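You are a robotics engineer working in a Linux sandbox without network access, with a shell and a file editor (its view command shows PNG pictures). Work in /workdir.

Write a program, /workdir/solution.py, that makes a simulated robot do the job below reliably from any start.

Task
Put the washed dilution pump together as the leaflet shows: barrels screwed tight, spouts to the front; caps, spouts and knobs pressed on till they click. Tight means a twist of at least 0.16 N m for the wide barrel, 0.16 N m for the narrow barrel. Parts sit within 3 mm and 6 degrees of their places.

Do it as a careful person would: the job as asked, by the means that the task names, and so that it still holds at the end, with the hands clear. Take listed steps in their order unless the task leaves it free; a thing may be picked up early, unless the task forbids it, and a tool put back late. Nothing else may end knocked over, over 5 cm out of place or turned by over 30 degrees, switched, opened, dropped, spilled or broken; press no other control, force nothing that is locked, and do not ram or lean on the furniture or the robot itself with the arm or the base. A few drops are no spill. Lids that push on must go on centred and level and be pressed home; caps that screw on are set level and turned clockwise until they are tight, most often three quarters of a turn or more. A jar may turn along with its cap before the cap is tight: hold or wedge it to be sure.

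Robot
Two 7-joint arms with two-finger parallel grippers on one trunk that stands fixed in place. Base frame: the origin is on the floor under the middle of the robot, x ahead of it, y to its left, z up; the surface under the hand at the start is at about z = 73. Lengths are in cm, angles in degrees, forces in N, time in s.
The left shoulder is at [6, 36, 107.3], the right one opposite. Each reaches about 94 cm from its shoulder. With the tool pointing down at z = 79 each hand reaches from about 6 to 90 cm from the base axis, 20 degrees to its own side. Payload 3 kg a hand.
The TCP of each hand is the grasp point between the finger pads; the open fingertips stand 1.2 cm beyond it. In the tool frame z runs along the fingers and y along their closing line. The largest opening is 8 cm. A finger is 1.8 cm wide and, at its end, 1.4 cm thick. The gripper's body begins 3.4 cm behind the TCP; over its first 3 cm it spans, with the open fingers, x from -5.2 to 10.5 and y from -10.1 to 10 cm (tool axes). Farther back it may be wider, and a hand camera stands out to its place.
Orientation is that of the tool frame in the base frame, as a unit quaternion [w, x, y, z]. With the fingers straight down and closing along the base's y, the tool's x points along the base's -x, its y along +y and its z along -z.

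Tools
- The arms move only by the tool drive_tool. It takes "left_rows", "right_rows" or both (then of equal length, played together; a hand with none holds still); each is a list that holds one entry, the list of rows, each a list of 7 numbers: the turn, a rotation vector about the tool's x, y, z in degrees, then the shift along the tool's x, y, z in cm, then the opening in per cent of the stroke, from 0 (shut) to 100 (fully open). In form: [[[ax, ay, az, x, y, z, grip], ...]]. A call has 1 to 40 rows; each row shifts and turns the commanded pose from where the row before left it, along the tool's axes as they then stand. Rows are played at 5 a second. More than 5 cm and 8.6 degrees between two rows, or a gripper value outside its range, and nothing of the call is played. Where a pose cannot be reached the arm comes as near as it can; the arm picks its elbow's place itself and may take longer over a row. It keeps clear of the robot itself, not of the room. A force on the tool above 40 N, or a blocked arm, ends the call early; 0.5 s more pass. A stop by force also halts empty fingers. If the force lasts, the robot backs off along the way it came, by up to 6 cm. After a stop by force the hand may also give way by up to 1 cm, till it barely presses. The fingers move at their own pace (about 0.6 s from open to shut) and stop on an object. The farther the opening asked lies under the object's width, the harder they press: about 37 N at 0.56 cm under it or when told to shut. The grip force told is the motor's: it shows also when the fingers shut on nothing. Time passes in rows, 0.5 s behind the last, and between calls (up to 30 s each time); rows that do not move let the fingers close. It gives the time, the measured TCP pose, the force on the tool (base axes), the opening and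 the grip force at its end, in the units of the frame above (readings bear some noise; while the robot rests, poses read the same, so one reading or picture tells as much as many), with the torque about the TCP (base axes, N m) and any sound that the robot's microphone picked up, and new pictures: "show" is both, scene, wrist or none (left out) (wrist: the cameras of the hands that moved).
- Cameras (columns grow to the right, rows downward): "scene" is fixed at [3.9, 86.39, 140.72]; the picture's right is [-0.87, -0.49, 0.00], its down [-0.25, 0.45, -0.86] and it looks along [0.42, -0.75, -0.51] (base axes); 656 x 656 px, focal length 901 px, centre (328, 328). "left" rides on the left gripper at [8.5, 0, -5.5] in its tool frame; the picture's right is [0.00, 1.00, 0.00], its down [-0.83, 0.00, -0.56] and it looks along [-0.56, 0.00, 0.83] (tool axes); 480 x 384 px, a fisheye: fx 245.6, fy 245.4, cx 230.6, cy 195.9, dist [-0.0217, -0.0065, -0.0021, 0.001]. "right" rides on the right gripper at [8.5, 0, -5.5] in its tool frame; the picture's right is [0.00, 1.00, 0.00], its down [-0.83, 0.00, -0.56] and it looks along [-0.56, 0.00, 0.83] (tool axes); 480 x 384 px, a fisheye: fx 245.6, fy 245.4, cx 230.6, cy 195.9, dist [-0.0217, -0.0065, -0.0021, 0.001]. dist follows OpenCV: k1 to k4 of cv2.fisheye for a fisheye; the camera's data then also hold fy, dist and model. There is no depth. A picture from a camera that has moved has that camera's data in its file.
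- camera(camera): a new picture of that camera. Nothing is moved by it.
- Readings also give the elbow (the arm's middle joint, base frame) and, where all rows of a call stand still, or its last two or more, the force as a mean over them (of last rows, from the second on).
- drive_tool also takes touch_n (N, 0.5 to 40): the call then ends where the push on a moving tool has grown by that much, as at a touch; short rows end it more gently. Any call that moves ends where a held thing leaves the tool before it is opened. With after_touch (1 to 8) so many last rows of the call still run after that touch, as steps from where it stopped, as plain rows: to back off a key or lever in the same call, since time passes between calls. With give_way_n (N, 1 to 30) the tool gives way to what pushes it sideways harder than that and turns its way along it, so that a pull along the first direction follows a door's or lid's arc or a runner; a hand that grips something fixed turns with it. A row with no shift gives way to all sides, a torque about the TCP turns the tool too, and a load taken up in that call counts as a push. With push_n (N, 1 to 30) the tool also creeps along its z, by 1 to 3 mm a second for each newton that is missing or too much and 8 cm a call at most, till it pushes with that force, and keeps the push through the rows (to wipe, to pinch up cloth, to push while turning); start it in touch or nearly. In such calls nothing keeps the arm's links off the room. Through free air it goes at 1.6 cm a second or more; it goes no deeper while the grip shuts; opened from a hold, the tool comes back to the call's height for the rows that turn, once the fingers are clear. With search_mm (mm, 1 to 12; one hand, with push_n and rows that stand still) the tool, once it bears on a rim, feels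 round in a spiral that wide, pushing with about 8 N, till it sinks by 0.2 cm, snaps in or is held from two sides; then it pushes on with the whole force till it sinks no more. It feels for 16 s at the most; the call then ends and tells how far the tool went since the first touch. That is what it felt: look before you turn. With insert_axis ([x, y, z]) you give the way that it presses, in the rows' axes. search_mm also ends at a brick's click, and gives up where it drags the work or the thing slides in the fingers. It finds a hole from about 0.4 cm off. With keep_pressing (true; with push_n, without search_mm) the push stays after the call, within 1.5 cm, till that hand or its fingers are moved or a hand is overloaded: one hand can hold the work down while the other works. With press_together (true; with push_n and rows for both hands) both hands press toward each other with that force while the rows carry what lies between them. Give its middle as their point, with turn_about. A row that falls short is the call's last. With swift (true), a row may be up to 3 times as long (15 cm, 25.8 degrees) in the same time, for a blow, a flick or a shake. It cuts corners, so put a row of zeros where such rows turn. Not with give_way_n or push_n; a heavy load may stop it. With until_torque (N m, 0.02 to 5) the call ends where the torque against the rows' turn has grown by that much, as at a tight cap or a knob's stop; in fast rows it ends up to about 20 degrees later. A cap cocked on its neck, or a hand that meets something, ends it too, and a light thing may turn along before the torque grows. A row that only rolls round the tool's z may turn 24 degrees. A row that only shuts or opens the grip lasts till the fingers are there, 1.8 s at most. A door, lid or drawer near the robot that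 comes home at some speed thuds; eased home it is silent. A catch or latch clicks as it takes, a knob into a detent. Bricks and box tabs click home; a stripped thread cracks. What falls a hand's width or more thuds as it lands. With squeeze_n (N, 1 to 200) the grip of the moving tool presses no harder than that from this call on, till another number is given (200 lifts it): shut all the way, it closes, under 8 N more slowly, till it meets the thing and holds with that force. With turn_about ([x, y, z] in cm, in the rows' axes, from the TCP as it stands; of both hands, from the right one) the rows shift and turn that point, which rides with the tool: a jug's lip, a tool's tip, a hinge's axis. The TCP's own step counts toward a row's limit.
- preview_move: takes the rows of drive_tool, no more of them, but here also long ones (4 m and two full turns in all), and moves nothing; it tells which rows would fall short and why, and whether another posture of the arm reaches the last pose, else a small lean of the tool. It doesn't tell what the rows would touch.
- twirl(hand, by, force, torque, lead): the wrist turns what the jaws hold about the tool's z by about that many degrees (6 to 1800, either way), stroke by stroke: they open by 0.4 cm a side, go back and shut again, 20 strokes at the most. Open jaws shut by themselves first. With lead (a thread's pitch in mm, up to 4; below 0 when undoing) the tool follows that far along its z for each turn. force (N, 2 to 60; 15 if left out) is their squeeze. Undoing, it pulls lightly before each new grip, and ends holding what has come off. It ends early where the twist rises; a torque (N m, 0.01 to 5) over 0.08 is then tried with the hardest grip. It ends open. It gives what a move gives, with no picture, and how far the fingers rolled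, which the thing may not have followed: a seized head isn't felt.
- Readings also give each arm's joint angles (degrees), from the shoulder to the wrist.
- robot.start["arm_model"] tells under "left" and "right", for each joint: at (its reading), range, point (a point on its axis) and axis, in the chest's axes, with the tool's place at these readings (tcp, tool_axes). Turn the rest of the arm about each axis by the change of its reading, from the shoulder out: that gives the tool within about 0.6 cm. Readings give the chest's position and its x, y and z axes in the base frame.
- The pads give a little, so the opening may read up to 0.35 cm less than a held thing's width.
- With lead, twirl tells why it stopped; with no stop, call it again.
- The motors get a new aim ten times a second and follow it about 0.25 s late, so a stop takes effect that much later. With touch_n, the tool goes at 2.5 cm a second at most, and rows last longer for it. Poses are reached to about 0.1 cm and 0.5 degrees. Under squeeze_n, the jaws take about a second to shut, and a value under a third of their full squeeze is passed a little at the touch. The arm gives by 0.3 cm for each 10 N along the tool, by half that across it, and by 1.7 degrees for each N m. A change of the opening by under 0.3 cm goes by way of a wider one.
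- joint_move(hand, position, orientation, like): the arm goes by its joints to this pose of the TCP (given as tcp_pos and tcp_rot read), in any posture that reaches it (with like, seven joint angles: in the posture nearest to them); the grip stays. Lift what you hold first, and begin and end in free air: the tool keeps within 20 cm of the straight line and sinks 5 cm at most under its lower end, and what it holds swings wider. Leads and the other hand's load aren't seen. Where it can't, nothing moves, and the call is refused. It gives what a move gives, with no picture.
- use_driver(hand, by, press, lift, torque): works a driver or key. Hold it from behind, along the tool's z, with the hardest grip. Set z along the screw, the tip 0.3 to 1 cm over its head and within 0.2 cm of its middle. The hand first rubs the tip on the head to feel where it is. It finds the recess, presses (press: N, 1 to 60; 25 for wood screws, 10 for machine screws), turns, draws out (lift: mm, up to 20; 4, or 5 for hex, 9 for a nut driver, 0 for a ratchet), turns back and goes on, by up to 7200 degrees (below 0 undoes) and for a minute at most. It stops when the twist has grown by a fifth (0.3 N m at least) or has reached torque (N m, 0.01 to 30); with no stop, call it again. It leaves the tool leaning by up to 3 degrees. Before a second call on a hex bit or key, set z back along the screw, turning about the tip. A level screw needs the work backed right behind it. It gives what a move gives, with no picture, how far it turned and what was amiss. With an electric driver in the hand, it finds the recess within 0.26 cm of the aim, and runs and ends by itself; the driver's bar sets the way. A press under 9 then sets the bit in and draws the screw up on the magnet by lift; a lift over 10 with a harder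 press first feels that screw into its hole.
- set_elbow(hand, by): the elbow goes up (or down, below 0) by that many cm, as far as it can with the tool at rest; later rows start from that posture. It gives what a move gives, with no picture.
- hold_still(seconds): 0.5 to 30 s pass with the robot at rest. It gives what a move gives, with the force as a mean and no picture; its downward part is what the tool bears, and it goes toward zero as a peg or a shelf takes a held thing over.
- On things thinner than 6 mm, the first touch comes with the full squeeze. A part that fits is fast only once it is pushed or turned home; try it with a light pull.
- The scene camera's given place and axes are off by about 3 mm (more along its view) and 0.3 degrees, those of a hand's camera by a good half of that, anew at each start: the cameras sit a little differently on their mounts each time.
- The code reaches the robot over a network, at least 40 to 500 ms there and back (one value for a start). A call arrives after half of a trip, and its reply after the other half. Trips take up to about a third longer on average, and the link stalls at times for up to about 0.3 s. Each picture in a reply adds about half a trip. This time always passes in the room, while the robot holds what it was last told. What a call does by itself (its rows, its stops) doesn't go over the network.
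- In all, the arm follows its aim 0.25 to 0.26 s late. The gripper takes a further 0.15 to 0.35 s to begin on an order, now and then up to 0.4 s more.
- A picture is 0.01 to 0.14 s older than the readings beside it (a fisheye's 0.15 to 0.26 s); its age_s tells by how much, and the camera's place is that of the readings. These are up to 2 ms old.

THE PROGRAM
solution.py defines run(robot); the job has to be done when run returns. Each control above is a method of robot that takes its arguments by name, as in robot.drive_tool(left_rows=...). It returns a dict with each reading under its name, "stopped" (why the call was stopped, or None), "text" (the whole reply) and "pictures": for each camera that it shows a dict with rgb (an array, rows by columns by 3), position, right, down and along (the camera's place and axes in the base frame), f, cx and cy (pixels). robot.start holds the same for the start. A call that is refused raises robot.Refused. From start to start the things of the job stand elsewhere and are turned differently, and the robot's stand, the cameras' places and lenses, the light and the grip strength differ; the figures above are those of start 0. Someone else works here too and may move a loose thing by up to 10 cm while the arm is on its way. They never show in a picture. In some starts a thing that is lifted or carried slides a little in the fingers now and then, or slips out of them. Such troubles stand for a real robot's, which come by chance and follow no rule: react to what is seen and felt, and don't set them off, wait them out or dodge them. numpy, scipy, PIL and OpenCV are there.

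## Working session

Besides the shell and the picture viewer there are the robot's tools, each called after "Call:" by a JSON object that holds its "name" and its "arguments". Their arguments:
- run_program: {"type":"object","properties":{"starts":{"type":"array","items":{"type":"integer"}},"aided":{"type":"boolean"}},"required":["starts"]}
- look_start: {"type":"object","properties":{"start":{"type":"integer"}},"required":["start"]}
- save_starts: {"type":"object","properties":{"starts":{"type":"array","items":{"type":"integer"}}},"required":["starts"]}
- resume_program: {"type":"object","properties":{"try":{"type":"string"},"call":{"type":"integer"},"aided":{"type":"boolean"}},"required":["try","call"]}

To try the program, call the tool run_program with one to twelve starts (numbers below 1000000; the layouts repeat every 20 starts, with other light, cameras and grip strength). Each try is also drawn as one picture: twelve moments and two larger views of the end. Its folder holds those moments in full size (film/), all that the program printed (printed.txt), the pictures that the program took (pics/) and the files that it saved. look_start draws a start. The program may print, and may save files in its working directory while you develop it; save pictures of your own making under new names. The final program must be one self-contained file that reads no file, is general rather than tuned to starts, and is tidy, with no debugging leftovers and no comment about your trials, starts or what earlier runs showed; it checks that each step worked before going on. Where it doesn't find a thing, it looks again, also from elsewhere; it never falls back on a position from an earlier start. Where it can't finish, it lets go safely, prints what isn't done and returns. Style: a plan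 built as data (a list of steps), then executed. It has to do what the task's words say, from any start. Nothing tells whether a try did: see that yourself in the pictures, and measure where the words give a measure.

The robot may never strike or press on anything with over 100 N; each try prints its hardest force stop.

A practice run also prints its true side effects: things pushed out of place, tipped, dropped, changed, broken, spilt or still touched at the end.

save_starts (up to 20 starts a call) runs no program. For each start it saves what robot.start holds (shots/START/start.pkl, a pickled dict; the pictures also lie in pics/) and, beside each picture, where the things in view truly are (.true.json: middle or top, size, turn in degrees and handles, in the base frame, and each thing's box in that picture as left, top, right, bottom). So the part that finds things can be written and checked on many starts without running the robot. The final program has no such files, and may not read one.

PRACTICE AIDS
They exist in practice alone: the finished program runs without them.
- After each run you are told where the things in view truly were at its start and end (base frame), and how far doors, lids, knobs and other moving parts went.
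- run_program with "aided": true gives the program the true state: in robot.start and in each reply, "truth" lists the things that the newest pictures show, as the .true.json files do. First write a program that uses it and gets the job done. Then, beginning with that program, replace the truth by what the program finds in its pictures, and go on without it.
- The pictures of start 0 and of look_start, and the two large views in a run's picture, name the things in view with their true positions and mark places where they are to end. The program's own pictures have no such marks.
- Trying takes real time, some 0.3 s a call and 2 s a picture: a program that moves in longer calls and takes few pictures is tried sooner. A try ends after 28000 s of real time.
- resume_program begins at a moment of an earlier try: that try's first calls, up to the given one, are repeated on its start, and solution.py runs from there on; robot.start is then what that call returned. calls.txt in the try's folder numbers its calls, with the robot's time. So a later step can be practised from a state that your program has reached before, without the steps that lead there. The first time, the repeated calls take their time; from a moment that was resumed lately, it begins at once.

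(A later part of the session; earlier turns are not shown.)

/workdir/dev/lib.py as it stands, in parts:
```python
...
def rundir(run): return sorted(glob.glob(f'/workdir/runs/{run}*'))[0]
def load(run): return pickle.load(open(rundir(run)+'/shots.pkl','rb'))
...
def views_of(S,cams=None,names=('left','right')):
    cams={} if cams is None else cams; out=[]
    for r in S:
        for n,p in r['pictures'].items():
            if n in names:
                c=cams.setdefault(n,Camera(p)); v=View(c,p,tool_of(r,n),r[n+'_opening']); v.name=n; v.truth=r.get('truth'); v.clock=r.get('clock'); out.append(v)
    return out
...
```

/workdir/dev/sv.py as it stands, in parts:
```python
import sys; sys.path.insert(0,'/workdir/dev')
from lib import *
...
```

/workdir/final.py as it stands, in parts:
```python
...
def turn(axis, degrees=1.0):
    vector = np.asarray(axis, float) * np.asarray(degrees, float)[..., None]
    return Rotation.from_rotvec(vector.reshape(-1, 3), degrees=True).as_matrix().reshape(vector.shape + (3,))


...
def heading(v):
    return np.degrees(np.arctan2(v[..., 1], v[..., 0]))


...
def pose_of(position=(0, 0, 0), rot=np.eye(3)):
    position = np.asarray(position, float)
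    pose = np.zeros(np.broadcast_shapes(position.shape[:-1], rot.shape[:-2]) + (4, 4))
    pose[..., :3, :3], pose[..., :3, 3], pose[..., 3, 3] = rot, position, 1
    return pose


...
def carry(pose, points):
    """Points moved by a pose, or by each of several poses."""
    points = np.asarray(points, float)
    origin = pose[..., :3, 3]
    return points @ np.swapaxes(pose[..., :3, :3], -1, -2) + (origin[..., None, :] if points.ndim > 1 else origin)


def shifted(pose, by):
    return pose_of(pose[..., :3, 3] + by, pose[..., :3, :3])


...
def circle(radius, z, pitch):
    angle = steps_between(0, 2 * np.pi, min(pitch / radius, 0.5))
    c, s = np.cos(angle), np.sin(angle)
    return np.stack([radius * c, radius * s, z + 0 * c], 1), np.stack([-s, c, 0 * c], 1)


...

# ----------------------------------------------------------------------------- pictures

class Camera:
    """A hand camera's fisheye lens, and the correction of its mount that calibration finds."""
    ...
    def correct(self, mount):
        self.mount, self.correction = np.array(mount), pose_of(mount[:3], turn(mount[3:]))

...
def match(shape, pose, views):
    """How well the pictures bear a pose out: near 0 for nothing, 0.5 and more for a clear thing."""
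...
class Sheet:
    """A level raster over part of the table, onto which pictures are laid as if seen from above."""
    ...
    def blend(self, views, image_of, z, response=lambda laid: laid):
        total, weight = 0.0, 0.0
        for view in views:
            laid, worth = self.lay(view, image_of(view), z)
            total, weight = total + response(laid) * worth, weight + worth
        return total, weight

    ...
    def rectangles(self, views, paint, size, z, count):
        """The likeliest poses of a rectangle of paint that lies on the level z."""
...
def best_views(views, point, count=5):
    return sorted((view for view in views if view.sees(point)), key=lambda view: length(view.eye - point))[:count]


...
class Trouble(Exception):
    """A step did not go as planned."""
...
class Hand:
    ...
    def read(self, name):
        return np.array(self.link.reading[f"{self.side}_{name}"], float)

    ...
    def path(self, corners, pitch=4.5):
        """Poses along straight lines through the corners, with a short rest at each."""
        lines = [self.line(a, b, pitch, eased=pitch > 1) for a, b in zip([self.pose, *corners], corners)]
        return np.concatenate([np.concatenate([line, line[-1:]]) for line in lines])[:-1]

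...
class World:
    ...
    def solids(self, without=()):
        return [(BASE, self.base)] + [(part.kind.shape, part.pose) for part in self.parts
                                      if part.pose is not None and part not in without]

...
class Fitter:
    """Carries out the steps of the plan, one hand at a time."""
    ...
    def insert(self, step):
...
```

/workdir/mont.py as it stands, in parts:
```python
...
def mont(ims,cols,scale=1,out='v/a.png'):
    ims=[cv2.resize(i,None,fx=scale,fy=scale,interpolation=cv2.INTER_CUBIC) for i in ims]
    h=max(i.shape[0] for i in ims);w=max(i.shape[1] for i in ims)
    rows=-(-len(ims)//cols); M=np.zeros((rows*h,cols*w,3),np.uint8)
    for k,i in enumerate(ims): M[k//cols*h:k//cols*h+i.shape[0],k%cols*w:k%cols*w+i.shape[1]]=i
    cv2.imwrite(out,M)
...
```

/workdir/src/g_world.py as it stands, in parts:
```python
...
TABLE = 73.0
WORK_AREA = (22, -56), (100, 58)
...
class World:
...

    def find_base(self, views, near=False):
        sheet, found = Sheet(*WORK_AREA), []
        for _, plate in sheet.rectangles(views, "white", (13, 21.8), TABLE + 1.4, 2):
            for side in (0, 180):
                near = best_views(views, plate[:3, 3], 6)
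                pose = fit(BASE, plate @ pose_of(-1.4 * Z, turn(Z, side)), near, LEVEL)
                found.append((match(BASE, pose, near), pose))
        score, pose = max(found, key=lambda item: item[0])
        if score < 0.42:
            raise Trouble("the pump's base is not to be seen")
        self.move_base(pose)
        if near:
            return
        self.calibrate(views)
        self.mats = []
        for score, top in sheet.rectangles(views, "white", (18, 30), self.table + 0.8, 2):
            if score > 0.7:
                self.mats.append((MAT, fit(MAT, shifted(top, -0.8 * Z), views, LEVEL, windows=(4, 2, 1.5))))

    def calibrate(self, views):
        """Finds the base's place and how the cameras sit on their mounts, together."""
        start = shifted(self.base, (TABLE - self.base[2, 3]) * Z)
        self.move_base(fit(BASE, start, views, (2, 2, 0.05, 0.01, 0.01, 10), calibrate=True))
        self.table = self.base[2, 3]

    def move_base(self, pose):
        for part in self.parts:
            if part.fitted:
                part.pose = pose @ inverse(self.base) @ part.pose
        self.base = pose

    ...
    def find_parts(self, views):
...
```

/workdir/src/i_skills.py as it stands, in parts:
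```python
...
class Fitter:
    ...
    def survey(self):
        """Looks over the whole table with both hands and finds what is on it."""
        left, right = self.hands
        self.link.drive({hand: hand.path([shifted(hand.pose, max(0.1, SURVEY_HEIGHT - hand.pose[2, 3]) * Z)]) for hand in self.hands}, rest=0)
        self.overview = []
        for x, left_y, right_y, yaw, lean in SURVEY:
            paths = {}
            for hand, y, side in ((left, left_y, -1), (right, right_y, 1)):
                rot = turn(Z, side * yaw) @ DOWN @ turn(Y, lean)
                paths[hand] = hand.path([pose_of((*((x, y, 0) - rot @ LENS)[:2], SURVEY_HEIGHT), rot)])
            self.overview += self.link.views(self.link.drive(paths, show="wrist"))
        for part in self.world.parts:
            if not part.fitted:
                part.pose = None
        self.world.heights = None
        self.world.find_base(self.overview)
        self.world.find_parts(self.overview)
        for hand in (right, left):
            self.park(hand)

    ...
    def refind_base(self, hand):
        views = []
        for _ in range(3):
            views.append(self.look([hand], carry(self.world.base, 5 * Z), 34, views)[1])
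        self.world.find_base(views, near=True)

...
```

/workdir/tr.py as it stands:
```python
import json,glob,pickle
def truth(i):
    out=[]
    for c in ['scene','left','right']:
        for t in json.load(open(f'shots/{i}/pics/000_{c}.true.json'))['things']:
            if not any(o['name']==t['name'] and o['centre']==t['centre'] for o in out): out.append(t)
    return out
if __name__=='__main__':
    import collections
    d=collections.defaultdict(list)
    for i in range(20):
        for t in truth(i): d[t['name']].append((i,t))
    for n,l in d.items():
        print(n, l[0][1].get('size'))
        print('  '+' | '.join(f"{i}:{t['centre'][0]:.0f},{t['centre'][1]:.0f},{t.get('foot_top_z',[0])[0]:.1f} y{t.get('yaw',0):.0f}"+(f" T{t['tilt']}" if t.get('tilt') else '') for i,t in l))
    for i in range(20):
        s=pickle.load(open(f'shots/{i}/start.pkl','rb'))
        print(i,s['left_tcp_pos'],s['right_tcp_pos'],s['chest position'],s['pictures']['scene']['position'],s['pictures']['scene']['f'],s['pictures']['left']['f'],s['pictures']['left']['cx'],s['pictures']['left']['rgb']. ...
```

```bash
cd /workdir && grep -v '^##' runs/013_start5/spy.txt | sed -e "s/'position.*'like': \[[^]]*\]//" -e 's/ T\[[^]]*\]//g' | cut -c1-230 | head -85
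```

```text
1 t1.6 [3] drive_tool {'left_rows': 2, 'right_rows': 2} l [65.05, 20.6, 105.33] F[0.9, -0.1, -0.4] o8.0 g0.1 r [50.01, -20.33, 104.91] F[-0.3, 0.0, -0.2] o7.97 g0.1 
2 t4.9 [14] drive_tool {'left_rows': 13, 'right_rows': 13, 'show': 'wrist'} l [40.54, 38.02, 104.72] F[0.8, -0.2, 1.5] o8.0 g0.0 r [40.95, -8.0, 105.19] F[-0.8, 0.3, 1.2] o7.97 g0.0 
3 t7.8 [23] drive_tool {'left_rows': 11, 'right_rows': 11, 'show': 'wrist'} l [40.79, 13.95, 104.94] F[0.0, 0.0, -0.8] o8.0 g0.0 r [40.72, -32.01, 104.73] F[0.1, -0.5, -1.1] o7.97 g0.0 
4 t10.6 [31] drive_tool {'left_rows': 10, 'right_rows': 10, 'show': 'wrist'} l [62.68, 14.36, 104.88] F[-0.5, 1.3, 1.3] o8.0 g0.1 r [62.95, -32.06, 105.0] F[-0.9, -0.8, 0.1] o7.97 g0.1 
5 t13.5 [39] drive_tool {'left_rows': 11, 'right_rows': 11, 'show': 'wrist'} l [62.75, 37.85, 105.08] F[0.4, 0.3, -0.6] o8.0 g0.2 r [62.69, -7.99, 105.01] F[0.2, -0.1, -0.7] o7.97 g0.1 
6 t19.9 [50] drive_tool {'left_rows': 28, 'right_rows': 28, 'show': 'wrist'} l [72.85, 37.07, 105.06] F[0.1, 0.1, 0.5] o8.0 g0.0 r [72.71, -7.13, 105.19] F[-0.1, -0.1, -0.2] o7.97 g0.1 
7 t22.8 [55] drive_tool {'left_rows': 11, 'right_rows': 11, 'show': 'wrist'} l [72.62, 13.08, 104.88] F[-0.7, 0.3, 0.3] o8.0 g0.1 r [72.43, -31.06, 104.69] F[-0.2, -0.8, 0.6] o7.97 g0.1 
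8 t57.2 [190] joint_move {} r [41.99, -38.02, 112.01] F[-0.2, 0.4, -0.6] o7.97 g0.0 
9 t61.2 [195] joint_move {} l [41.98, 37.97, 112.0] F[-0.6, -0.4, 0.7] o8.0 g0.1 
10 t63.6 [197] joint_move {} r [50.07, -8.66, 89.81] F[-0.2, -0.6, -0.7] o7.97 g0.0 
11 t64.4 [199] drive_tool {'right_rows': 1, 'show': 'wrist'} r [50.03, -8.73, 89.83] F[0.2, 0.4, -0.5] o7.97 g0.0 
12 t67.8 [203] joint_move {} r [51.26, -4.31, 89.84] F[-0.6, 1.2, 0.9] o7.97 g0.1 
13 t68.6 [205] drive_tool {'right_rows': 1, 'show': 'wrist'} r [51.26, -4.31, 89.85] F[0.5, 0.7, 0.4] o7.97 g0.0 
14 t74.1 [212] joint_move {} r [54.52, -9.88, 89.83] F[-0.3, -0.4, -0.5] o7.97 g0.0 
15 t74.9 [215] drive_tool {'right_rows': 1, 'show': 'wrist'} r [54.52, -9.88, 89.83] F[0.0, -0.1, 0.1] o7.97 g0.1 
16 t78.2 [221] joint_move {} r [41.96, -37.99, 112.03] F[-0.6, 0.6, 1.3] o7.97 g0.1 
17 t81.5 [226] joint_move {} l [50.08, -5.43, 95.79] F[-0.7, -0.1, -0.5] o8.0 g0.0 
18 t83.4 [230] drive_tool {'left_rows': 3} l [50.27, -5.44, 89.96] F[1.1, 0.1, 0.2] o8.0 g0.2 
19 t84.2 [233] drive_tool {'left_rows': 1, 'show': 'wrist'} l [50.26, -5.44, 89.96] F[0.0, 0.4, 0.8] o8.0 g0.0 
20 t87.6 [239] joint_move {} l [54.48, -4.26, 89.84] F[0.1, -0.4, 0.0] o8.0 g0.0 
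21 t88.4 [242] drive_tool {'left_rows': 1, 'show': 'wrist'} l [54.47, -4.27, 89.84] F[0.1, 0.5, 1.1] o8.0 g0.1 
22 t91.6 [249] joint_move {} l [55.68, -8.7, 89.82] F[0.2, 0.2, 0.0] o8.0 g0.1 
23 t92.4 [251] drive_tool {'left_rows': 1, 'show': 'wrist'} l [55.68, -8.71, 89.83] F[0.1, -0.4, 0.0] o8.0 g0.1 
24 t95.8 [256] drive_tool {'left_rows': 2} l [55.59, -8.61, 92.85] F[0.6, 0.7, -0.9] o8.0 g0.1 
25 t100.5 [264] joint_move {} l [41.99, 37.99, 111.93] F[0.1, 0.0, -0.6] o8.0 g0.0 
26 t103.0 [268] joint_move {} r [41.75, 8.69, 86.07] F[0.7, -0.1, 0.0] o7.97 g0.0 
27 t103.8 [271] drive_tool {'right_rows': 1, 'show': 'wrist'} r [41.76, 8.68, 86.06] F[0.6, 0.3, -0.7] o7.97 g0.0 
28 t107.1 [277] joint_move {} r [41.52, 12.55, 84.38] F[-0.3, 0.8, 0.4] o7.97 g0.0 
29 t107.9 [279] drive_tool {'right_rows': 1, 'show': 'wrist'} r [41.53, 12.54, 84.39] F[0.0, -0.6, -0.9] o7.97 g0.1 
30 t111.8 [288] joint_move {} r [43.48, 11.59, 78.94] F[0.2, 0.5, 0.5] o7.97 g0.1 
31 t113.4 [292] drive_tool {'right_rows': 2, 'show': 'wrist'} r [43.52, 11.58, 78.85] F[0.3, -0.6, 0.4] o3.11 g0.1 
32 t116.6 [297] drive_tool {'right_rows': 11, 'touch_n': 4.0} r [43.52, 11.67, 74.61] F[0.0, 0.3, 0.3] o3.11 g0.1 
33 t117.8 [298] drive_tool {'right_rows': 1} r [43.52, 11.67, 74.6] F[-0.1, 0.1, 0.1] o1.65 g30.7 
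34 t119.9 [302] drive_tool {'right_rows': 7} r [43.39, 11.65, 77.55] F[-0.6, -0.4, -0.3] o1.65 g31.0 
35 t124.0 [314] drive_tool {'right_rows': 4} r [43.55, 11.52, 85.56] F[-0.7, 0.3, -0.3] o1.65 g30.8 
36 t125.5 [318] joint_move {} r [54.7, -2.59, 104.17] F[-0.1, -0.2, 0.5] o1.65 g30.9 
37 t128.5 [324] drive_tool {'right_rows': 12} r [54.79, -2.48, 84.15] F[0.1, 0.1, -0.9] o1.65 g30.9 
38 t129.4 [327] drive_tool {'right_rows': 1, 'show': 'wrist'} r [54.79, -2.47, 84.16] F[-0.4, -0.1, 0.2] o1.65 g31.2 
39 t131.8 [331] drive_tool {'right_rows': 7, 'touch_n': 4.0} r [54.59, -2.45, 81.95] F[-0.4, -0.1, -0.2] o1.65 g31.3 
40 t133.0 [333] drive_tool {'right_rows': 3, 'touch_n': 4.0} r [54.69, -2.63, 81.92] F[0.3, -0.2, -0.5] o1.65 g31.2 
41 t134.2 [335] drive_tool {'right_rows': 3, 'touch_n': 4.0} r [54.75, -2.56, 81.75] F[-0.1, -0.3, -0.2] o1.65 g31.1 
42 t135.5 [337] drive_tool {'right_rows': 3, 'touch_n': 4.0} r [54.71, -2.47, 81.85] F[0.3, -0.7, -0.2] o1.65 g31.6 
43 t136.9 [338] drive_tool {'right_rows': 4, 'touch_n': 3} r [54.67, -2.57, 81.26] F[0.9, -0.1, 0.0] o1.65 g30.8 
44 t138.4 [340] drive_tool {'right_rows': 2} r [54.67, -2.58, 81.26] F[0.0, 0.3, 0.2] o3.14 g0.0 
45 t141.4 [344] drive_tool {'right_rows': 12, 'show': 'wrist'} r [54.79, -2.53, 88.29] F[-0.2, 0.1, 0.1] o3.14 g0.0 
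46 t145.4 [351] joint_move {} r [51.26, -0.59, 87.76] F[-0.4, 0.7, -0.2] o3.14 g0.0 
47 t146.3 [353] drive_tool {'right_rows': 1, 'show': 'wrist'} r [51.26, -0.58, 87.78] F[0.1, 0.2, -0.8] o3.14 g0.1 
48 t150.2 [360] joint_move {} r [42.01, -38.04, 112.01] F[0.3, -0.7, 0.6] o3.14 g0.0 
49 t152.2 [364] joint_move {} l [40.55, 11.59, 86.26] F[0.3, 0.3, 0.3] o8.0 g0.1 
50 t153.0 [366] drive_tool {'left_rows': 1, 'show': 'wrist'} l [40.53, 11.6, 86.24] F[1.3, -0.2, 0.4] o8.0 g0.1 
51 t156.3 [373] joint_move {} l [43.3, 10.77, 84.77] F[0.5, -0.2, -0.9] o8.0 g0.0 
52 t157.1 [375] drive_tool {'left_rows': 1, 'show': 'wrist'} l [43.3, 10.77, 84.79] F[-0.3, -0.3, 0.3] o8.0 g0.0 
53 t162.9 [386] drive_tool {'left_rows': 6} l [43.3, 10.82, 94.72] F[-0.9, 0.3, -0.5] o8.0 g0.0 
54 t166.9 [391] joint_move {} l [48.72, 2.92, 96.24] F[0.0, 0.5, 0.6] o8.0 g0.0 
55 t168.5 [393] drive_tool {'left_rows': 5} l [48.74, 2.76, 88.47] F[-0.3, -0.4, 0.0] o8.0 g0.0 
56 t169.3 [395] drive_tool {'left_rows': 1, 'show': 'wrist'} l [48.73, 2.77, 88.48] F[0.3, 0.2, -0.1] o8.0 g0.1 
57 t174.0 [403] drive_tool {'left_rows': 6, 'right_rows': 6} l [48.78, 3.03, 104.72] F[0.7, 0.0, -0.5] o8.0 g0.1 r [41.99, -38.01, 112.07] F[0.3, 0.3, -0.1] o3.14 g0.1 
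58 t181.9 [413] drive_tool {'left_rows': 36, 'right_rows': 36, 'show': 'wrist'} l [40.78, 37.93, 105.08] F[-0.6, -0.7, 0.5] o8.0 g0.1 r [40.75, -7.95, 105.12] F[-0.5, 0.6, 0.9] o3.14 g0.0 
59 t184.8 [418] drive_tool {'left_rows': 11, 'right_rows': 11, 'show': 'wrist'} l [40.69, 13.79, 104.93] F[0.0, -0.2, 0.1] o8.0 g0.1 r [40.74, -32.11, 104.52] F[0.2, -0.9, -0.8] o3.14 g0.2 
60 t187.8 [424] drive_tool {'left_rows': 11, 'right_rows': 11, 'show': 'wrist'} l [62.9, 14.28, 105.17] F[-0.6, 0.1, -0.9] o8.0 g0.0 r [63.05, -32.2, 105.23] F[0.5, -0.2, 0.2] o3.14 g0.1 
61 t190.7 [429] drive_tool {'left_rows': 11, 'right_rows': 11, 'show': 'wrist'} l [62.86, 37.82, 104.61] F[-0.2, 1.1, -0.4] o8.0 g0.1 r [62.34, -7.63, 105.04] F[-0.5, -0.1, 0.0] o3.14 g0.1 
62 t197.1 [444] drive_tool {'left_rows': 28, 'right_rows': 28, 'show': 'wrist'} l [72.56, 37.17, 105.32] F[0.2, 0.1, -0.2] o8.0 g0.0 r [72.82, -7.15, 105.1] F[-0.2, 0.4, 0.2] o3.14 g0.1 
63 t200.0 [451] drive_tool {'left_rows': 11, 'right_rows': 11, 'show': 'wrist'} l [72.88, 12.87, 104.77] F[-0.4, -0.6, -0.6] o8.0 g0.0 r [72.92, -31.03, 104.96] F[-1.0, -0.3, 0.1] o3.14 g0.1 
64 t234.3 [526] joint_move {} r [41.94, -38.03, 111.96] F[0.0, 0.6, 0.3] o3.14 g0.0 
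65 t238.2 [532] joint_move {} l [42.02, 38.0, 111.97] F[-0.2, 0.6, -0.8] o8.0 g0.1 
66 t240.2 [536] drive_tool {'left_rows': 1, 'right_rows': 1} l [42.02, 37.99, 112.09] F[-0.1, 0.1, -0.3] o8.0 g0.0 r [41.96, -38.03, 111.97] F[0.5, 0.3, -0.2] o3.14 g0.0 
67 t243.5 [543] drive_tool {'left_rows': 13, 'right_rows': 13, 'show': 'wrist'} l [40.86, 38.2, 105.1] F[-0.2, 0.5, 0.4] o8.0 g0.0 r [40.87, -7.95, 105.16] F[0.0, -0.3, 0.0] o3.14 g0.1 
68 t246.4 [546] drive_tool {'left_rows': 11, 'right_rows': 11, 'show': 'wrist'} l [40.77, 13.71, 104.85] F[0.1, -0.1, -0.3] o8.0 g0.0 r [40.75, -32.06, 104.77] F[-0.3, 0.2, 0.3] o3.14 g0.0 
69 t249.2 [550] drive_tool {'left_rows': 10, 'right_rows': 10, 'show': 'wrist'} l [62.83, 14.12, 105.15] F[0.3, -0.2, 0.5] o8.0 g0.0 r [62.72, -31.9, 105.15] F[-0.3, -0.5, 0.8] o3.14 g0.0 
70 t252.1 [554] drive_tool {'left_rows': 11, 'right_rows': 11, 'show': 'wrist'} l [62.84, 37.88, 104.58] F[0.4, -0.5, -0.3] o8.0 g0.1 r [62.88, -7.91, 104.99] F[-0.3, 0.0, -0.3] o3.14 g0.1 
71 t258.5 [561] drive_tool {'left_rows': 28, 'right_rows': 28, 'show': 'wrist'} l [72.73, 37.1, 105.1] F[1.0, 0.7, 0.5] o8.0 g0.0 r [72.67, -7.08, 105.17] F[-0.1, 0.0, -0.1] o3.14 g0.1 
72 t261.4 [568] drive_tool {'left_rows': 11, 'right_rows': 11, 'show': 'wrist'} l [72.57, 13.08, 104.97] F[-0.8, 0.6, -0.4] o8.0 g0.1 r [72.88, -31.09, 104.94] F[-0.5, 0.3, 0.3] o3.14 g0.1 
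73 t295.7 [638] joint_move {} r [42.04, -38.02, 112.0] F[-1.0, 0.5, -0.1] o3.14 g0.1 
74 t299.6 [642] joint_move {} l [42.01, 38.02, 111.99] F[-0.9, -0.3, 0.0] o8.0 g0.1 
75 t301.4 [645] drive_tool {'left_rows': 1, 'right_rows': 1} l [42.04, 38.01, 112.12] F[-0.4, -0.1, -0.2] o8.0 g0.1 r [42.0, -37.99, 112.12] F[-0.1, -0.4, 0.5] o3.14 g0.0 
76 t304.6 [649] drive_tool {'left_rows': 13, 'right_rows': 13, 'show': 'wrist'} l [40.87, 38.01, 105.09] F[0.9, 0.7, 0.4] o8.0 g0.0 r [40.78, -7.84, 104.96] F[-0.4, 0.2, 0.3] o3.14 g0.0 
77 t307.5 [654] drive_tool {'left_rows': 11, 'right_rows': 11, 'show': 'wrist'} l [40.8, 14.0, 104.8] F[0.1, -0.1, 0.3] o8.0 g0.1 r [40.87, -32.14, 105.04] F[0.2, -0.3, -0.7] o3.14 g0.0 
78 t310.2 [660] drive_tool {'left_rows': 10, 'right_rows': 10, 'show': 'wrist'} l [62.75, 14.13, 105.0] F[0.0, 0.1, -1.0] o8.0 g0.1 r [62.61, -32.02, 104.96] F[-0.5, 0.0, -0.3] o3.14 g0.1 
79 t313.2 [666] drive_tool {'left_rows': 11, 'right_rows': 11, 'show': 'wrist'} l [62.71, 37.58, 105.17] F[-0.5, 0.0, 0.8] o8.0 g0.0 r [62.84, -8.01, 105.18] F[-0.1, -0.7, 0.2] o3.14 g0.1 
80 t319.5 [676] drive_tool {'left_rows': 28, 'right_rows': 28, 'show': 'wrist'} l [72.8, 37.28, 104.79] F[0.5, 0.2, 0.0] o8.0 g0.0 r [72.61, -6.99, 104.78] F[-0.6, -0.4, -0.1] o3.14 g0.0 
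81 t322.5 [679] drive_tool {'left_rows': 11, 'right_rows': 11, 'show': 'wrist'} l [72.55, 12.91, 105.03] F[-0.5, 0.2, 0.6] o8.0 g0.0 r [72.89, -31.16, 105.04] F[-0.2, 0.7, 0.6] o3.14 g0.0 
82 t354.5 [727] joint_move {} r [41.97, -38.04, 112.01] F[0.0, -0.5, 0.3] o3.14 g0.0 
83 t358.4 [731] joint_move {} l [42.01, 38.05, 112.0] F[0.0, 0.0, -0.3] o8.0 g0.1 
84 t361.4 [734] joint_move {} r [62.65, -18.99, 90.41] F[0.4, 0.8, 0.6] o3.14 g0.1 
85 t362.2 [736] drive_tool {'right_rows': 1, 'show': 'wrist'} r [62.64, -19.01, 90.41] F[0.7, 0.1, 0.7] o3.14 g0.0 
```

```bash
cd /workdir && cat > dev/rs.py <<'E'
# restore a run's state offline
import sys; sys.path.insert(0,'/workdir/dev')
from sv import *
class Fake:
    Refused=Exception
    def __init__(s,st): s.start=st
def restore(run,k=-1):
    S=load(run); states,records=pickle.load(open(rundir(run)+'/states.pkl','rb')); st=states[k]
    F=Fitter(Fake(S[0]),PLAN); W=F.world
    W.base,W.table,W.clutter,W.heights=st['base'],st['table'],st['clutter'],st['heights']; W.mats=[(MAT,m) for m in st['mats']]
    for p,(a,b,c,d) in zip(W.parts,st['parts']): p.pose,p.last_seen,p.fitted,p.dropped=a,b,c,d
    cams=F.link.cameras
    for h,m in st['mounts'].items():
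        cams[h]=Camera(S[0]['pictures'][h]); cams[h].correct(m)
    def V(idx): return [views_of([S[i]],cams,(h,))[0] for i,h in idx]
    return F,W,F.planner,S,V,states,records
def topmap(W,low,high,k=20,out='v/a.png',extra=()):
    im=np.zeros((int((high[0]-low[0])*k),int((high[1]-low[1])*k),3),np.uint8)
    def px(p): return (int((high[1]-p[1])*k),int((high[0]-p[0])*k))
    for p in W.clutter[np.argsort(W.clutter[:,2])]:
        c=int(np.clip((p[2]-W.table)*20+50,0,255)); cv2.circle(im,px(p),int(k*.45),(0,c//2,c),-1)
        if k>=20: cv2.putText(im,f'{p[2]-W.table:.0f}',(px(p)[0]-6,px(p)[1]+4),0,.35,(255,255,255))
    for s,P in W.solids()+W.mats+list(extra):
        for p in carry(P,s.skin): cv2.circle(im,px(p),1,(0,255,0),-1)
    cv2.imwrite(out,im)
E
cat > t2.py <<'E'
from dev.rs import *
F,W,P,S,V,states,rec=restore('013')
topmap(W,(50,-32),(85,5),22,'v/b.png')
vs=V([(40,'right'),(42,'right'),(45,'right'),(57,'right')])
mont([v.pixels[...,::-1] for v in vs],2,1.3)
E
python3 t2.py
```

```text
(no output)
```

View /workdir/v/a.png

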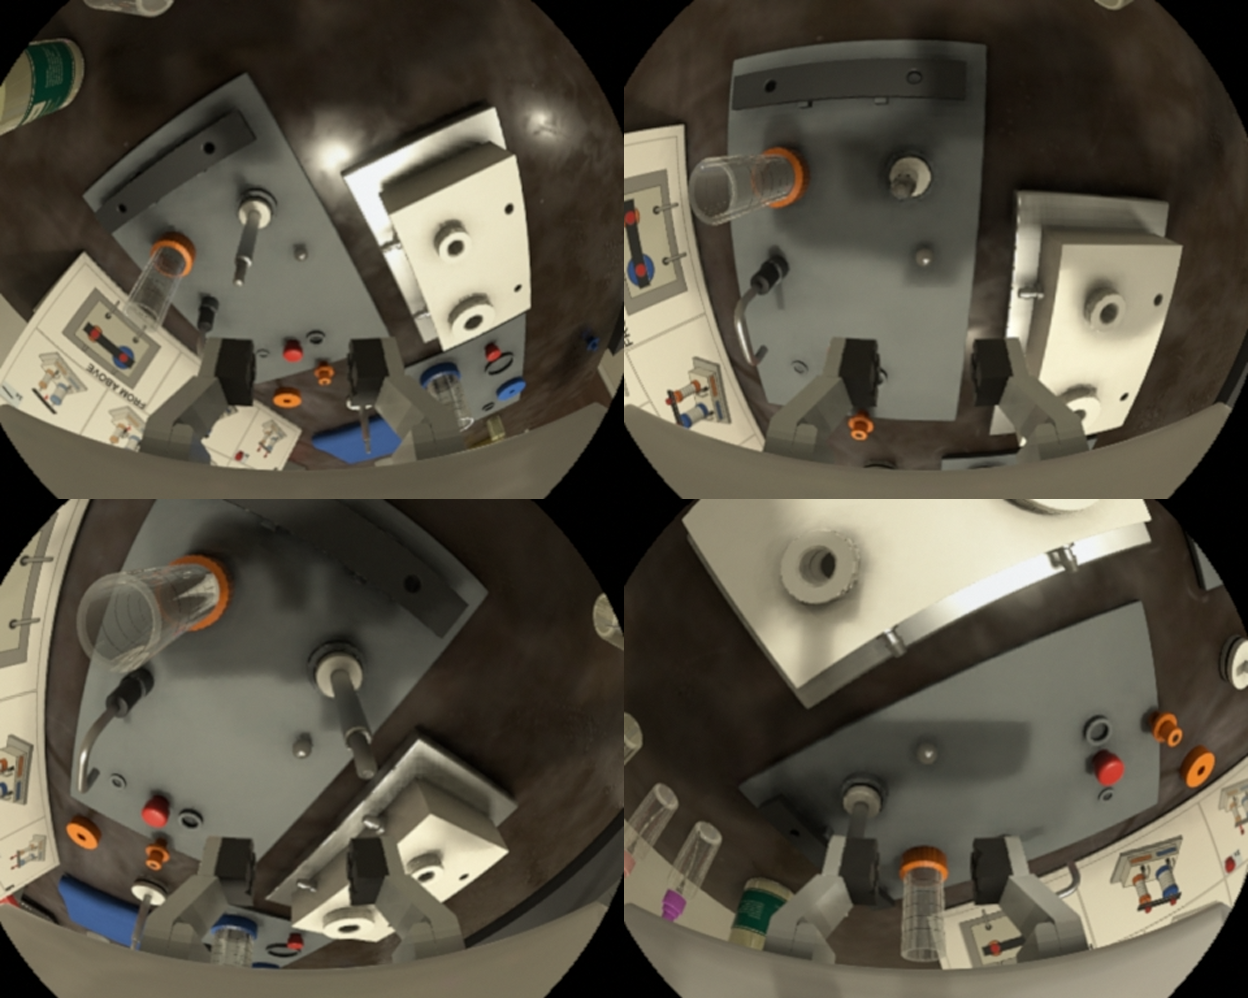

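View /workdir/v/b.png

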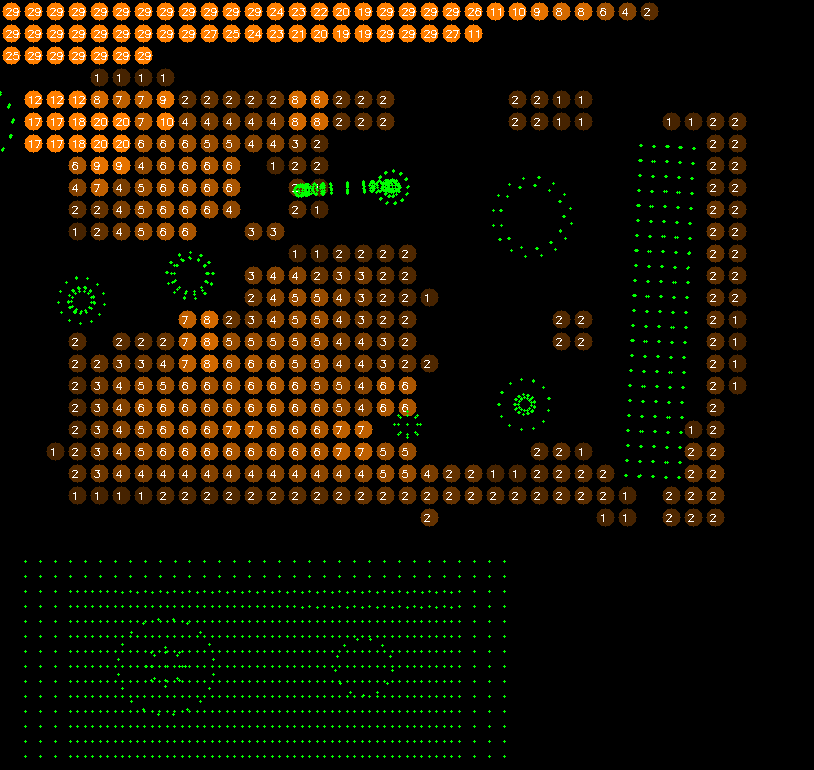

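```bash
cd /workdir && cat > t2.py <<'E'
from dev.rs import *
F,W,P,S,V,states,rec=restore('013')
print([len(s['mats']) for s in states])
vs=V([(i,h) for i in range(1,7) for h in ('left','right')])
sheet=Sheet(*WORK_AREA)
for s,p in sheet.rectangles(vs,'white',(18,30),73.8,4): print(round(s,2),p[:3,3],heading(p[:3,0]))
mont([v.pixels[...,::-1] for v in vs],4,.8)
tot,w=sheet.blend(vs,lambda v:v.rgb.mean(2),73.8)
im=(tot/(w+1e-3))[::-1,::-1]; cv2.imwrite('v/b.png',cv2.resize(np.uint8(255*(im/255)**.6),None,fx=2,fy=2))
E
python3 t2.py
```

```text
[0, 0, 0]
0.99 [55.12 23.38 73.8 ] 0.0
0.97 [ 71.38 -13.12  73.8 ] 177.0
0.62 [54.88 17.12 73.8 ] 0.0
0.6 [55.38 34.88 73.8 ] 177.0
```

View /workdir/v/a.png

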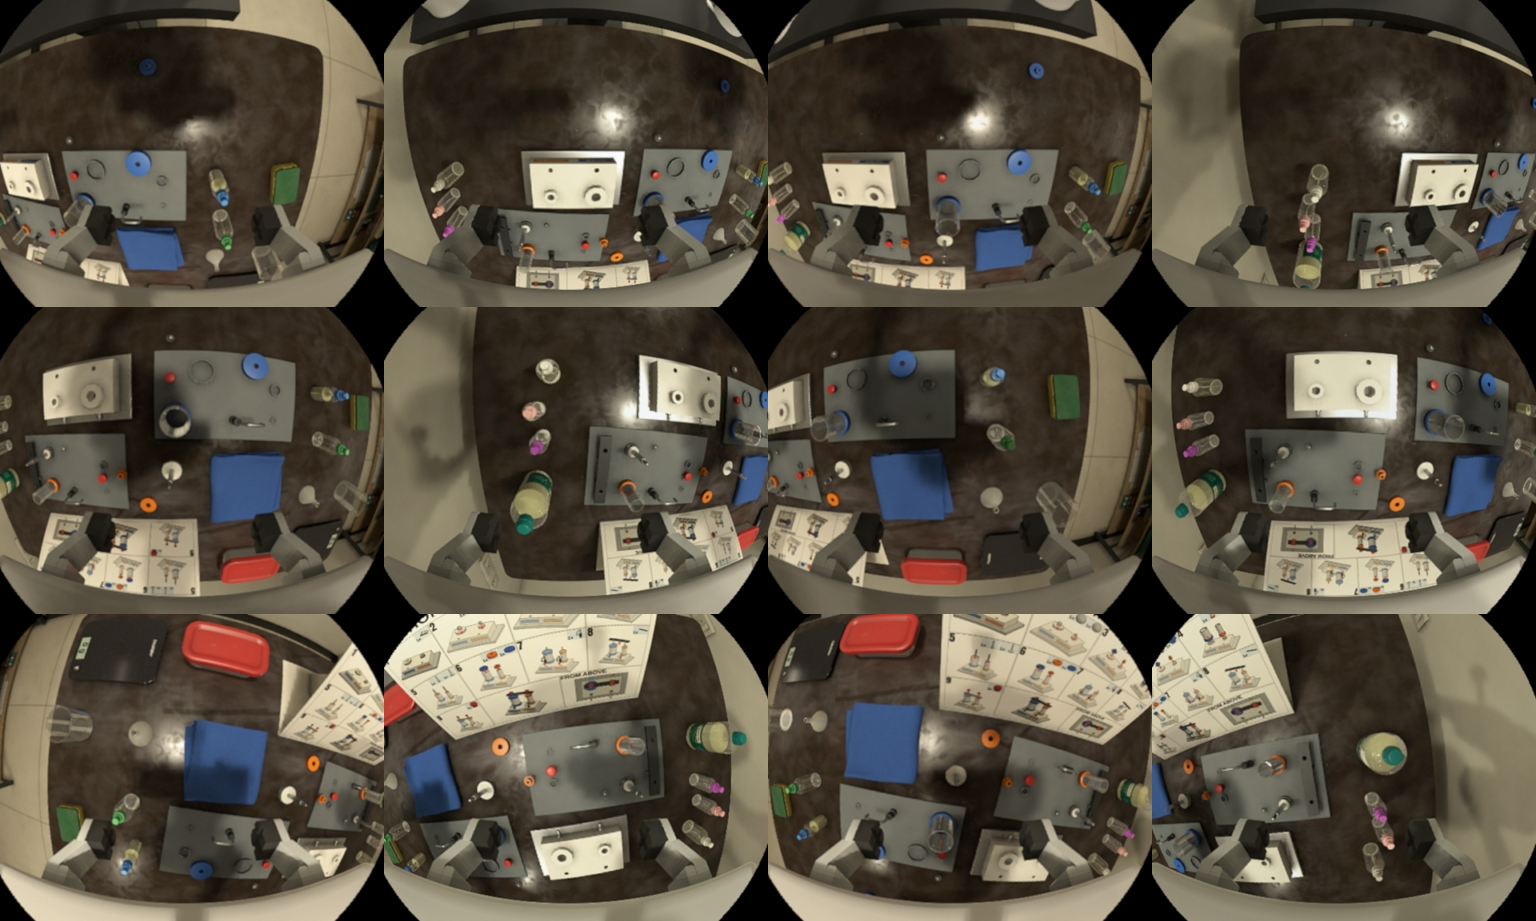

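View /workdir/v/b.png

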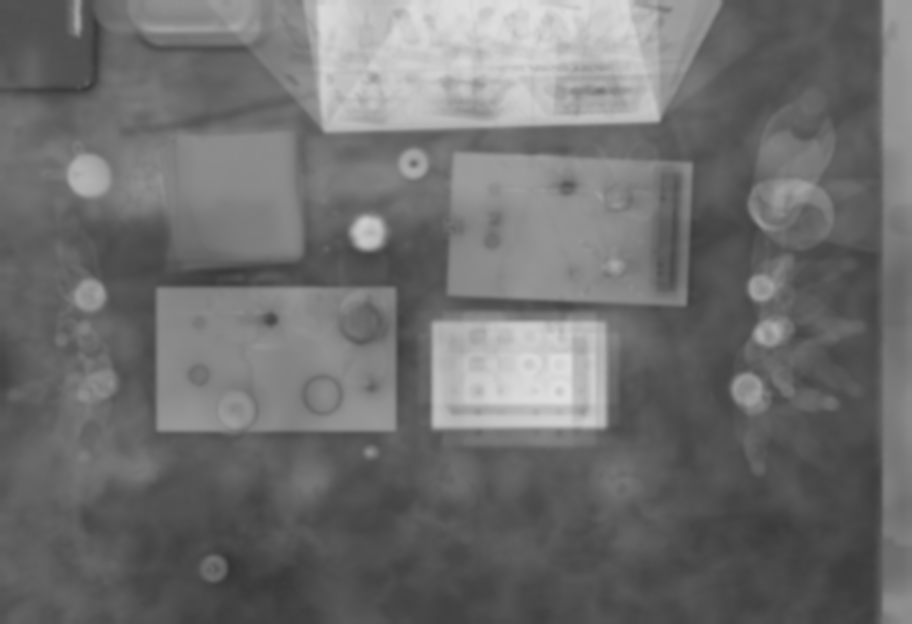

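```bash
cd /workdir && python3 - <<'E'
s=open('src/g_world.py').read()
old=s[s.index("    def find_base(self, views, near=False):"):s.index("    def calibrate(self, views):")]
new='''    def find_base(self, views):
        found = []
        for _, plate in Sheet(*WORK_AREA).rectangles(views, "white", (13, 21.8), TABLE + 1.4, 2):
            for side in (0, 180):
                near = best_views(views, plate[:3, 3], 6)
                pose = fit(BASE, plate @ pose_of(-1.4 * Z, turn(Z, side)), near, LEVEL)
                found.append((match(BASE, pose, near), pose))
        score, pose = max(found, key=lambda item: item[0], default=(0, None))
        if score < 0.42:
            raise Trouble("the pump's base is not to be seen")
        self.move_base(pose)

    def find_mats(self, views):
        self.mats = [(MAT, fit(MAT, shifted(top, -0.8 * Z), views, LEVEL, windows=(4, 2, 1.5)))
                     for score, top in Sheet(*WORK_AREA).rectangles(views, "white", (18, 30), self.table + 0.8, 2) if score > 0.7]

'''
s=s.replace(old,new); open('src/g_world.py','w').write(s)
s=open('src/i_skills.py').read()
s=s.replace("        self.world.find_base(self.overview)\n","        self.world.find_base(self.overview)\n        self.world.calibrate(self.overview)\n        self.world.find_mats(self.overview)\n").replace("self.world.find_base(views, near=True)","self.world.find_base(views)")
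open('src/i_skills.py','w').write(s)
E
cat > t2.py <<'E'
from dev.rs import *
F,W,P,S,V,states,rec=restore('013')
for h in F.hands:
    a=h.arm; print(h.side,a.low,a.high,a.mid_yaw,a.hand); print(a.points)
vs=V([(i,h) for i in range(1,7) for h in ('left','right')])
for p in W.parts: p.pose=None; p.fitted=False
W.heights=None; W.clutter=np.zeros((0,3))
import cProfile,pstats
pr=cProfile.Profile(); pr.enable()
W.find_base(vs); W.calibrate(vs); W.find_mats(vs); W.find_parts(vs)
pr.disable(); pstats.Stats(pr).sort_stats('cumtime').print_stats(22)
for p in W.parts: print(p.kind.name,p.pose is not None and p.middle)
print(len(W.clutter))
topmap(W,(20,-60),(108,62),10,'v/b.png')
pickle.dump((W.base,W.mats[0][1],W.mats[1][1],W.clutter,W.heights,[p.pose for p in W.parts]),open('v/world5.pkl','wb'))
E
OMP_NUM_THREADS=1 python3 t2.py | cut -c1-150; python3 tr.py | grep -A1 -E '^(spout|narrow plunger|small valve)' | cut -c1-900
```

```text
left [-164.  -99. -164.    6. -164.  -33. -209.] [164.  99. 164. 174. 164. 179. 119.] -46.26532107518518 -1.0
[[  6.01  36.   107.31]
 [  6.01  36.   107.31]
 [ 13.96  34.73 137.87]
 [ 21.66  32.64 135.78]
 [ 56.26  23.08 119.83]
 [ 56.26  23.08 119.83]
 [ 64.73  20.66 109.13]]
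right [-164.  -99. -164.    6. -164.  -33. -209.] [164.  99. 164. 174. 164. 179. 119.] 43.79194095978564 1.0
[[  5.99 -36.   107.31]
 [  5.99 -36.   107.31]
 [  0.07 -37.34 138.32]
 [  7.7  -34.63 139.9 ]
 [ 41.75 -23.08 124.1 ]
 [ 41.75 -23.08 124.1 ]
 [ 50.1  -20.3  113.4 ]]
         9483564 function calls (9475456 primitive calls) in 78.065 seconds

   Ordered by: cumulative time
   List reduced from 399 to 22 due to restriction <22>

   ncalls  tottime  percall  cumtime  percall filename:lineno(function)
        1    0.000    0.000   70.601   70.601 /workdir/src/g_world.py:133(find_parts)
        3    0.001    0.000   66.469   22.156 /workdir/src/g_world.py:123(assign)
       14    0.002    0.000   66.394    4.742 /workdir/src/g_world.py:81(candidates)
       14    0.113    0.008   66.152    4.725 /workdir/src/d_finding.py:117(hunt)
      589    6.600    0.011   50.183    0.085 /workdir/src/d_finding.py:90(scan)
     6229    0.858    0.000   31.632    0.005 /workdir/src/c_vision.py:120(trace)
     6229    1.906    0.000   27.269    0.004 /workdir/src/b_shapes.py:151(outline)
     4600    9.040    0.002   21.047    0.005 /workdir/src/c_vision.py:130(agreement)
    18699    0.728    0.000   11.646    0.001 /workdir/src/b_shapes.py:145(meet)
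       91    0.244    0.003   11.300    0.124 /workdir/src/c_vision.py:167(fit)
    13067    0.593    0.000    8.280    0.001 /workdir/src/c_vision.py:33(sample)
    21393    2.549    0.000    7.849    0.000 /workdir/src/b_shapes.py:37(edges)
    18687    0.269    0.000    7.427    0.000 /workdir/src/b_shapes.py:160(<genexpr>)
    64179    4.577    0.000    6.612    0.000 /workdir/src/b_shapes.py:49(meet)
    21949    1.152    0.000    5.730    0.000 /workdir/src/c_vision.py:87(sees)
        1    0.000    0.000    5.647    5.647 /workdir/src/g_world.py:42(find_base)
      648    0.189    0.000    5.095    0.008 /workdir/src/d_finding.py:18(lay)
       19    0.109    0.006    4.699    0.247 /workdir/src/d_finding.py:27(blend)
       88    0.040    0.000    4.300    0.049 /workdir/src/c_vision.py:196(match)
    13715    4.160    0.000    4.160    0.000 {remap}
        1    0.116    0.116    4.131    4.131 /workdir/src/g_world.py:142(map_clutter)


large ball [43.5  11.65 74.08]
small ball False
blue cage [29.04 31.03 74.4 ]
orange cage [71.32  1.28 75.11]
wide barrel [59.63 13.05 77.8 ]
narrow barrel [ 75.13 -19.19  77.78]
wide plunger [70.8  11.87 77.7 ]
narrow plunger [ 66.62 -18.86  78.76]
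blue cap [48.67 28.34 74.42]
orange cap [79.42  6.19 73.66]
spout [60.25 26.02 76.1 ]
spout [ 76.41 -11.06  76.38]
handle bar [ 70.83 -25.02  75.18]
knob [72.49 -3.64 74.7 ]
knob [51.88 11.74 74.66]
9756
small valve ball [1.2, 1.2, 1.2]
  0:65,-14,73.8 y41 | 1:81,-1,73.8 y130 | 2:68,10,73.0 y-168 | 3:72,-2,73.0 y43 | 4:75,-0,73.8 y-153 | 5:66,-14,73.8 y-114 | 6:79,6,73.0 y50 | 7:69,-22,73.8 y-111 | 8:68,0,73.8 y29 | 9:64,-17,73.8 y116 | 10:61,-31,73.0 y-42 | 11:82,-2,73.0 y-145 | 12:72,-19,73.8 y-131 | 13:68,0,73.0 y114 | 14:71,-19,73.8 y163 | 15:74,12,73.0 y42 | 16:80,9,73.0 y165 | 17:71,-26,73.0 y-112 | 18:58,-6,73.0 y-105 | 19:71,-4,73.8 y-175
--
narrow plunger [2.3, 2.3, 9.4]
  0:68,-18,73.8 y176 | 1:68,-17,73.8 y-179 | 2:73,-14,73.8 y180 | 3:78,-19,73.8 y180 | 4:68,-19,73.8 y180 | 5:66,-19,73.8 y177 | 6:68,-28,73.8 y178 | 7:73,-24,73.8 y180 | 8:68,-19,73.8 y180 | 9:68,-18,73.8 y179 | 10:68,-19,73.8 y-180 | 11:68,-19,73.8 y180 | 12:67,-18,73.8 y177 | 13:73,-25,73.8 y-177 | 14:68,-20,73.8 y-180 | 15:73,-23,73.8 y-179 | 16:78,-19,73.8 y180 | 17:79,-20,73.8 y178 | 18:67,24,73.8 y0 | 19:73,-24,73.8 y-180
--
spout [1.5, 5.3, 6.6]
  0:60,26,73.7 y180 T4 | 0:78,-10,73.7 y176 T4 | 1:60,26,73.7 y180 T4 | 1:78,-8,73.7 y-179 T4 | 2:65,31,73.7 y180 T4 | 2:82,-5,73.7 y180 T4 | 3:69,25,73.7 y180 T4 | 3:88,-10,73.7 y180 T4 | 4:60,25,73.7 y-179 T4 | 4:78,-10,73.7 y180 T4 | 5:60,26,73.7 y180 T4 | 5:76,-11,73.7 y177 T4 | 6:59,17,73.7 y-178 T4 | 6:78,-19,73.7 y178 T4 | 7:65,21,73.7 y180 T4 | 7:82,-15,73.7 y180 T4 | 8:60,26,73.7 y-174 T4 | 8:78,-10,73.7 y180 T4 | 9:60,26,73.7 y180 T4 | 9:77,-10,73.7 y179 T4 | 10:60,26,73.7 y-180 T4 | 10:78,-10,73.7 y-180 T4 | 11:61,25,73.7 y178 T4 | 11:78,-10,73.7 y180 T4 | 12:61,25,73.7 y-177 T4 | 12:77,-10,73.7 y177 T4 | 13:65,21,73.7 y180 T4 | 13:82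,-16,73.7 y-177 T4 | 14:60,26,73.7 y180 T4 | 14:77,-11,73.7 y-180 T4 | 15:65,21,73.7 y180 T4 | 15:82,-14,73.7 y-179 T4 | 16:70,26,73.7 y180 T4 | 16:88,-10,73.7 y180 T4 | 17:70,26,73.7 y180 T4 | 17:89,-11,73.7 y178 T4 | 18:75,-21,73.7 y0 T4 | 18:58
```

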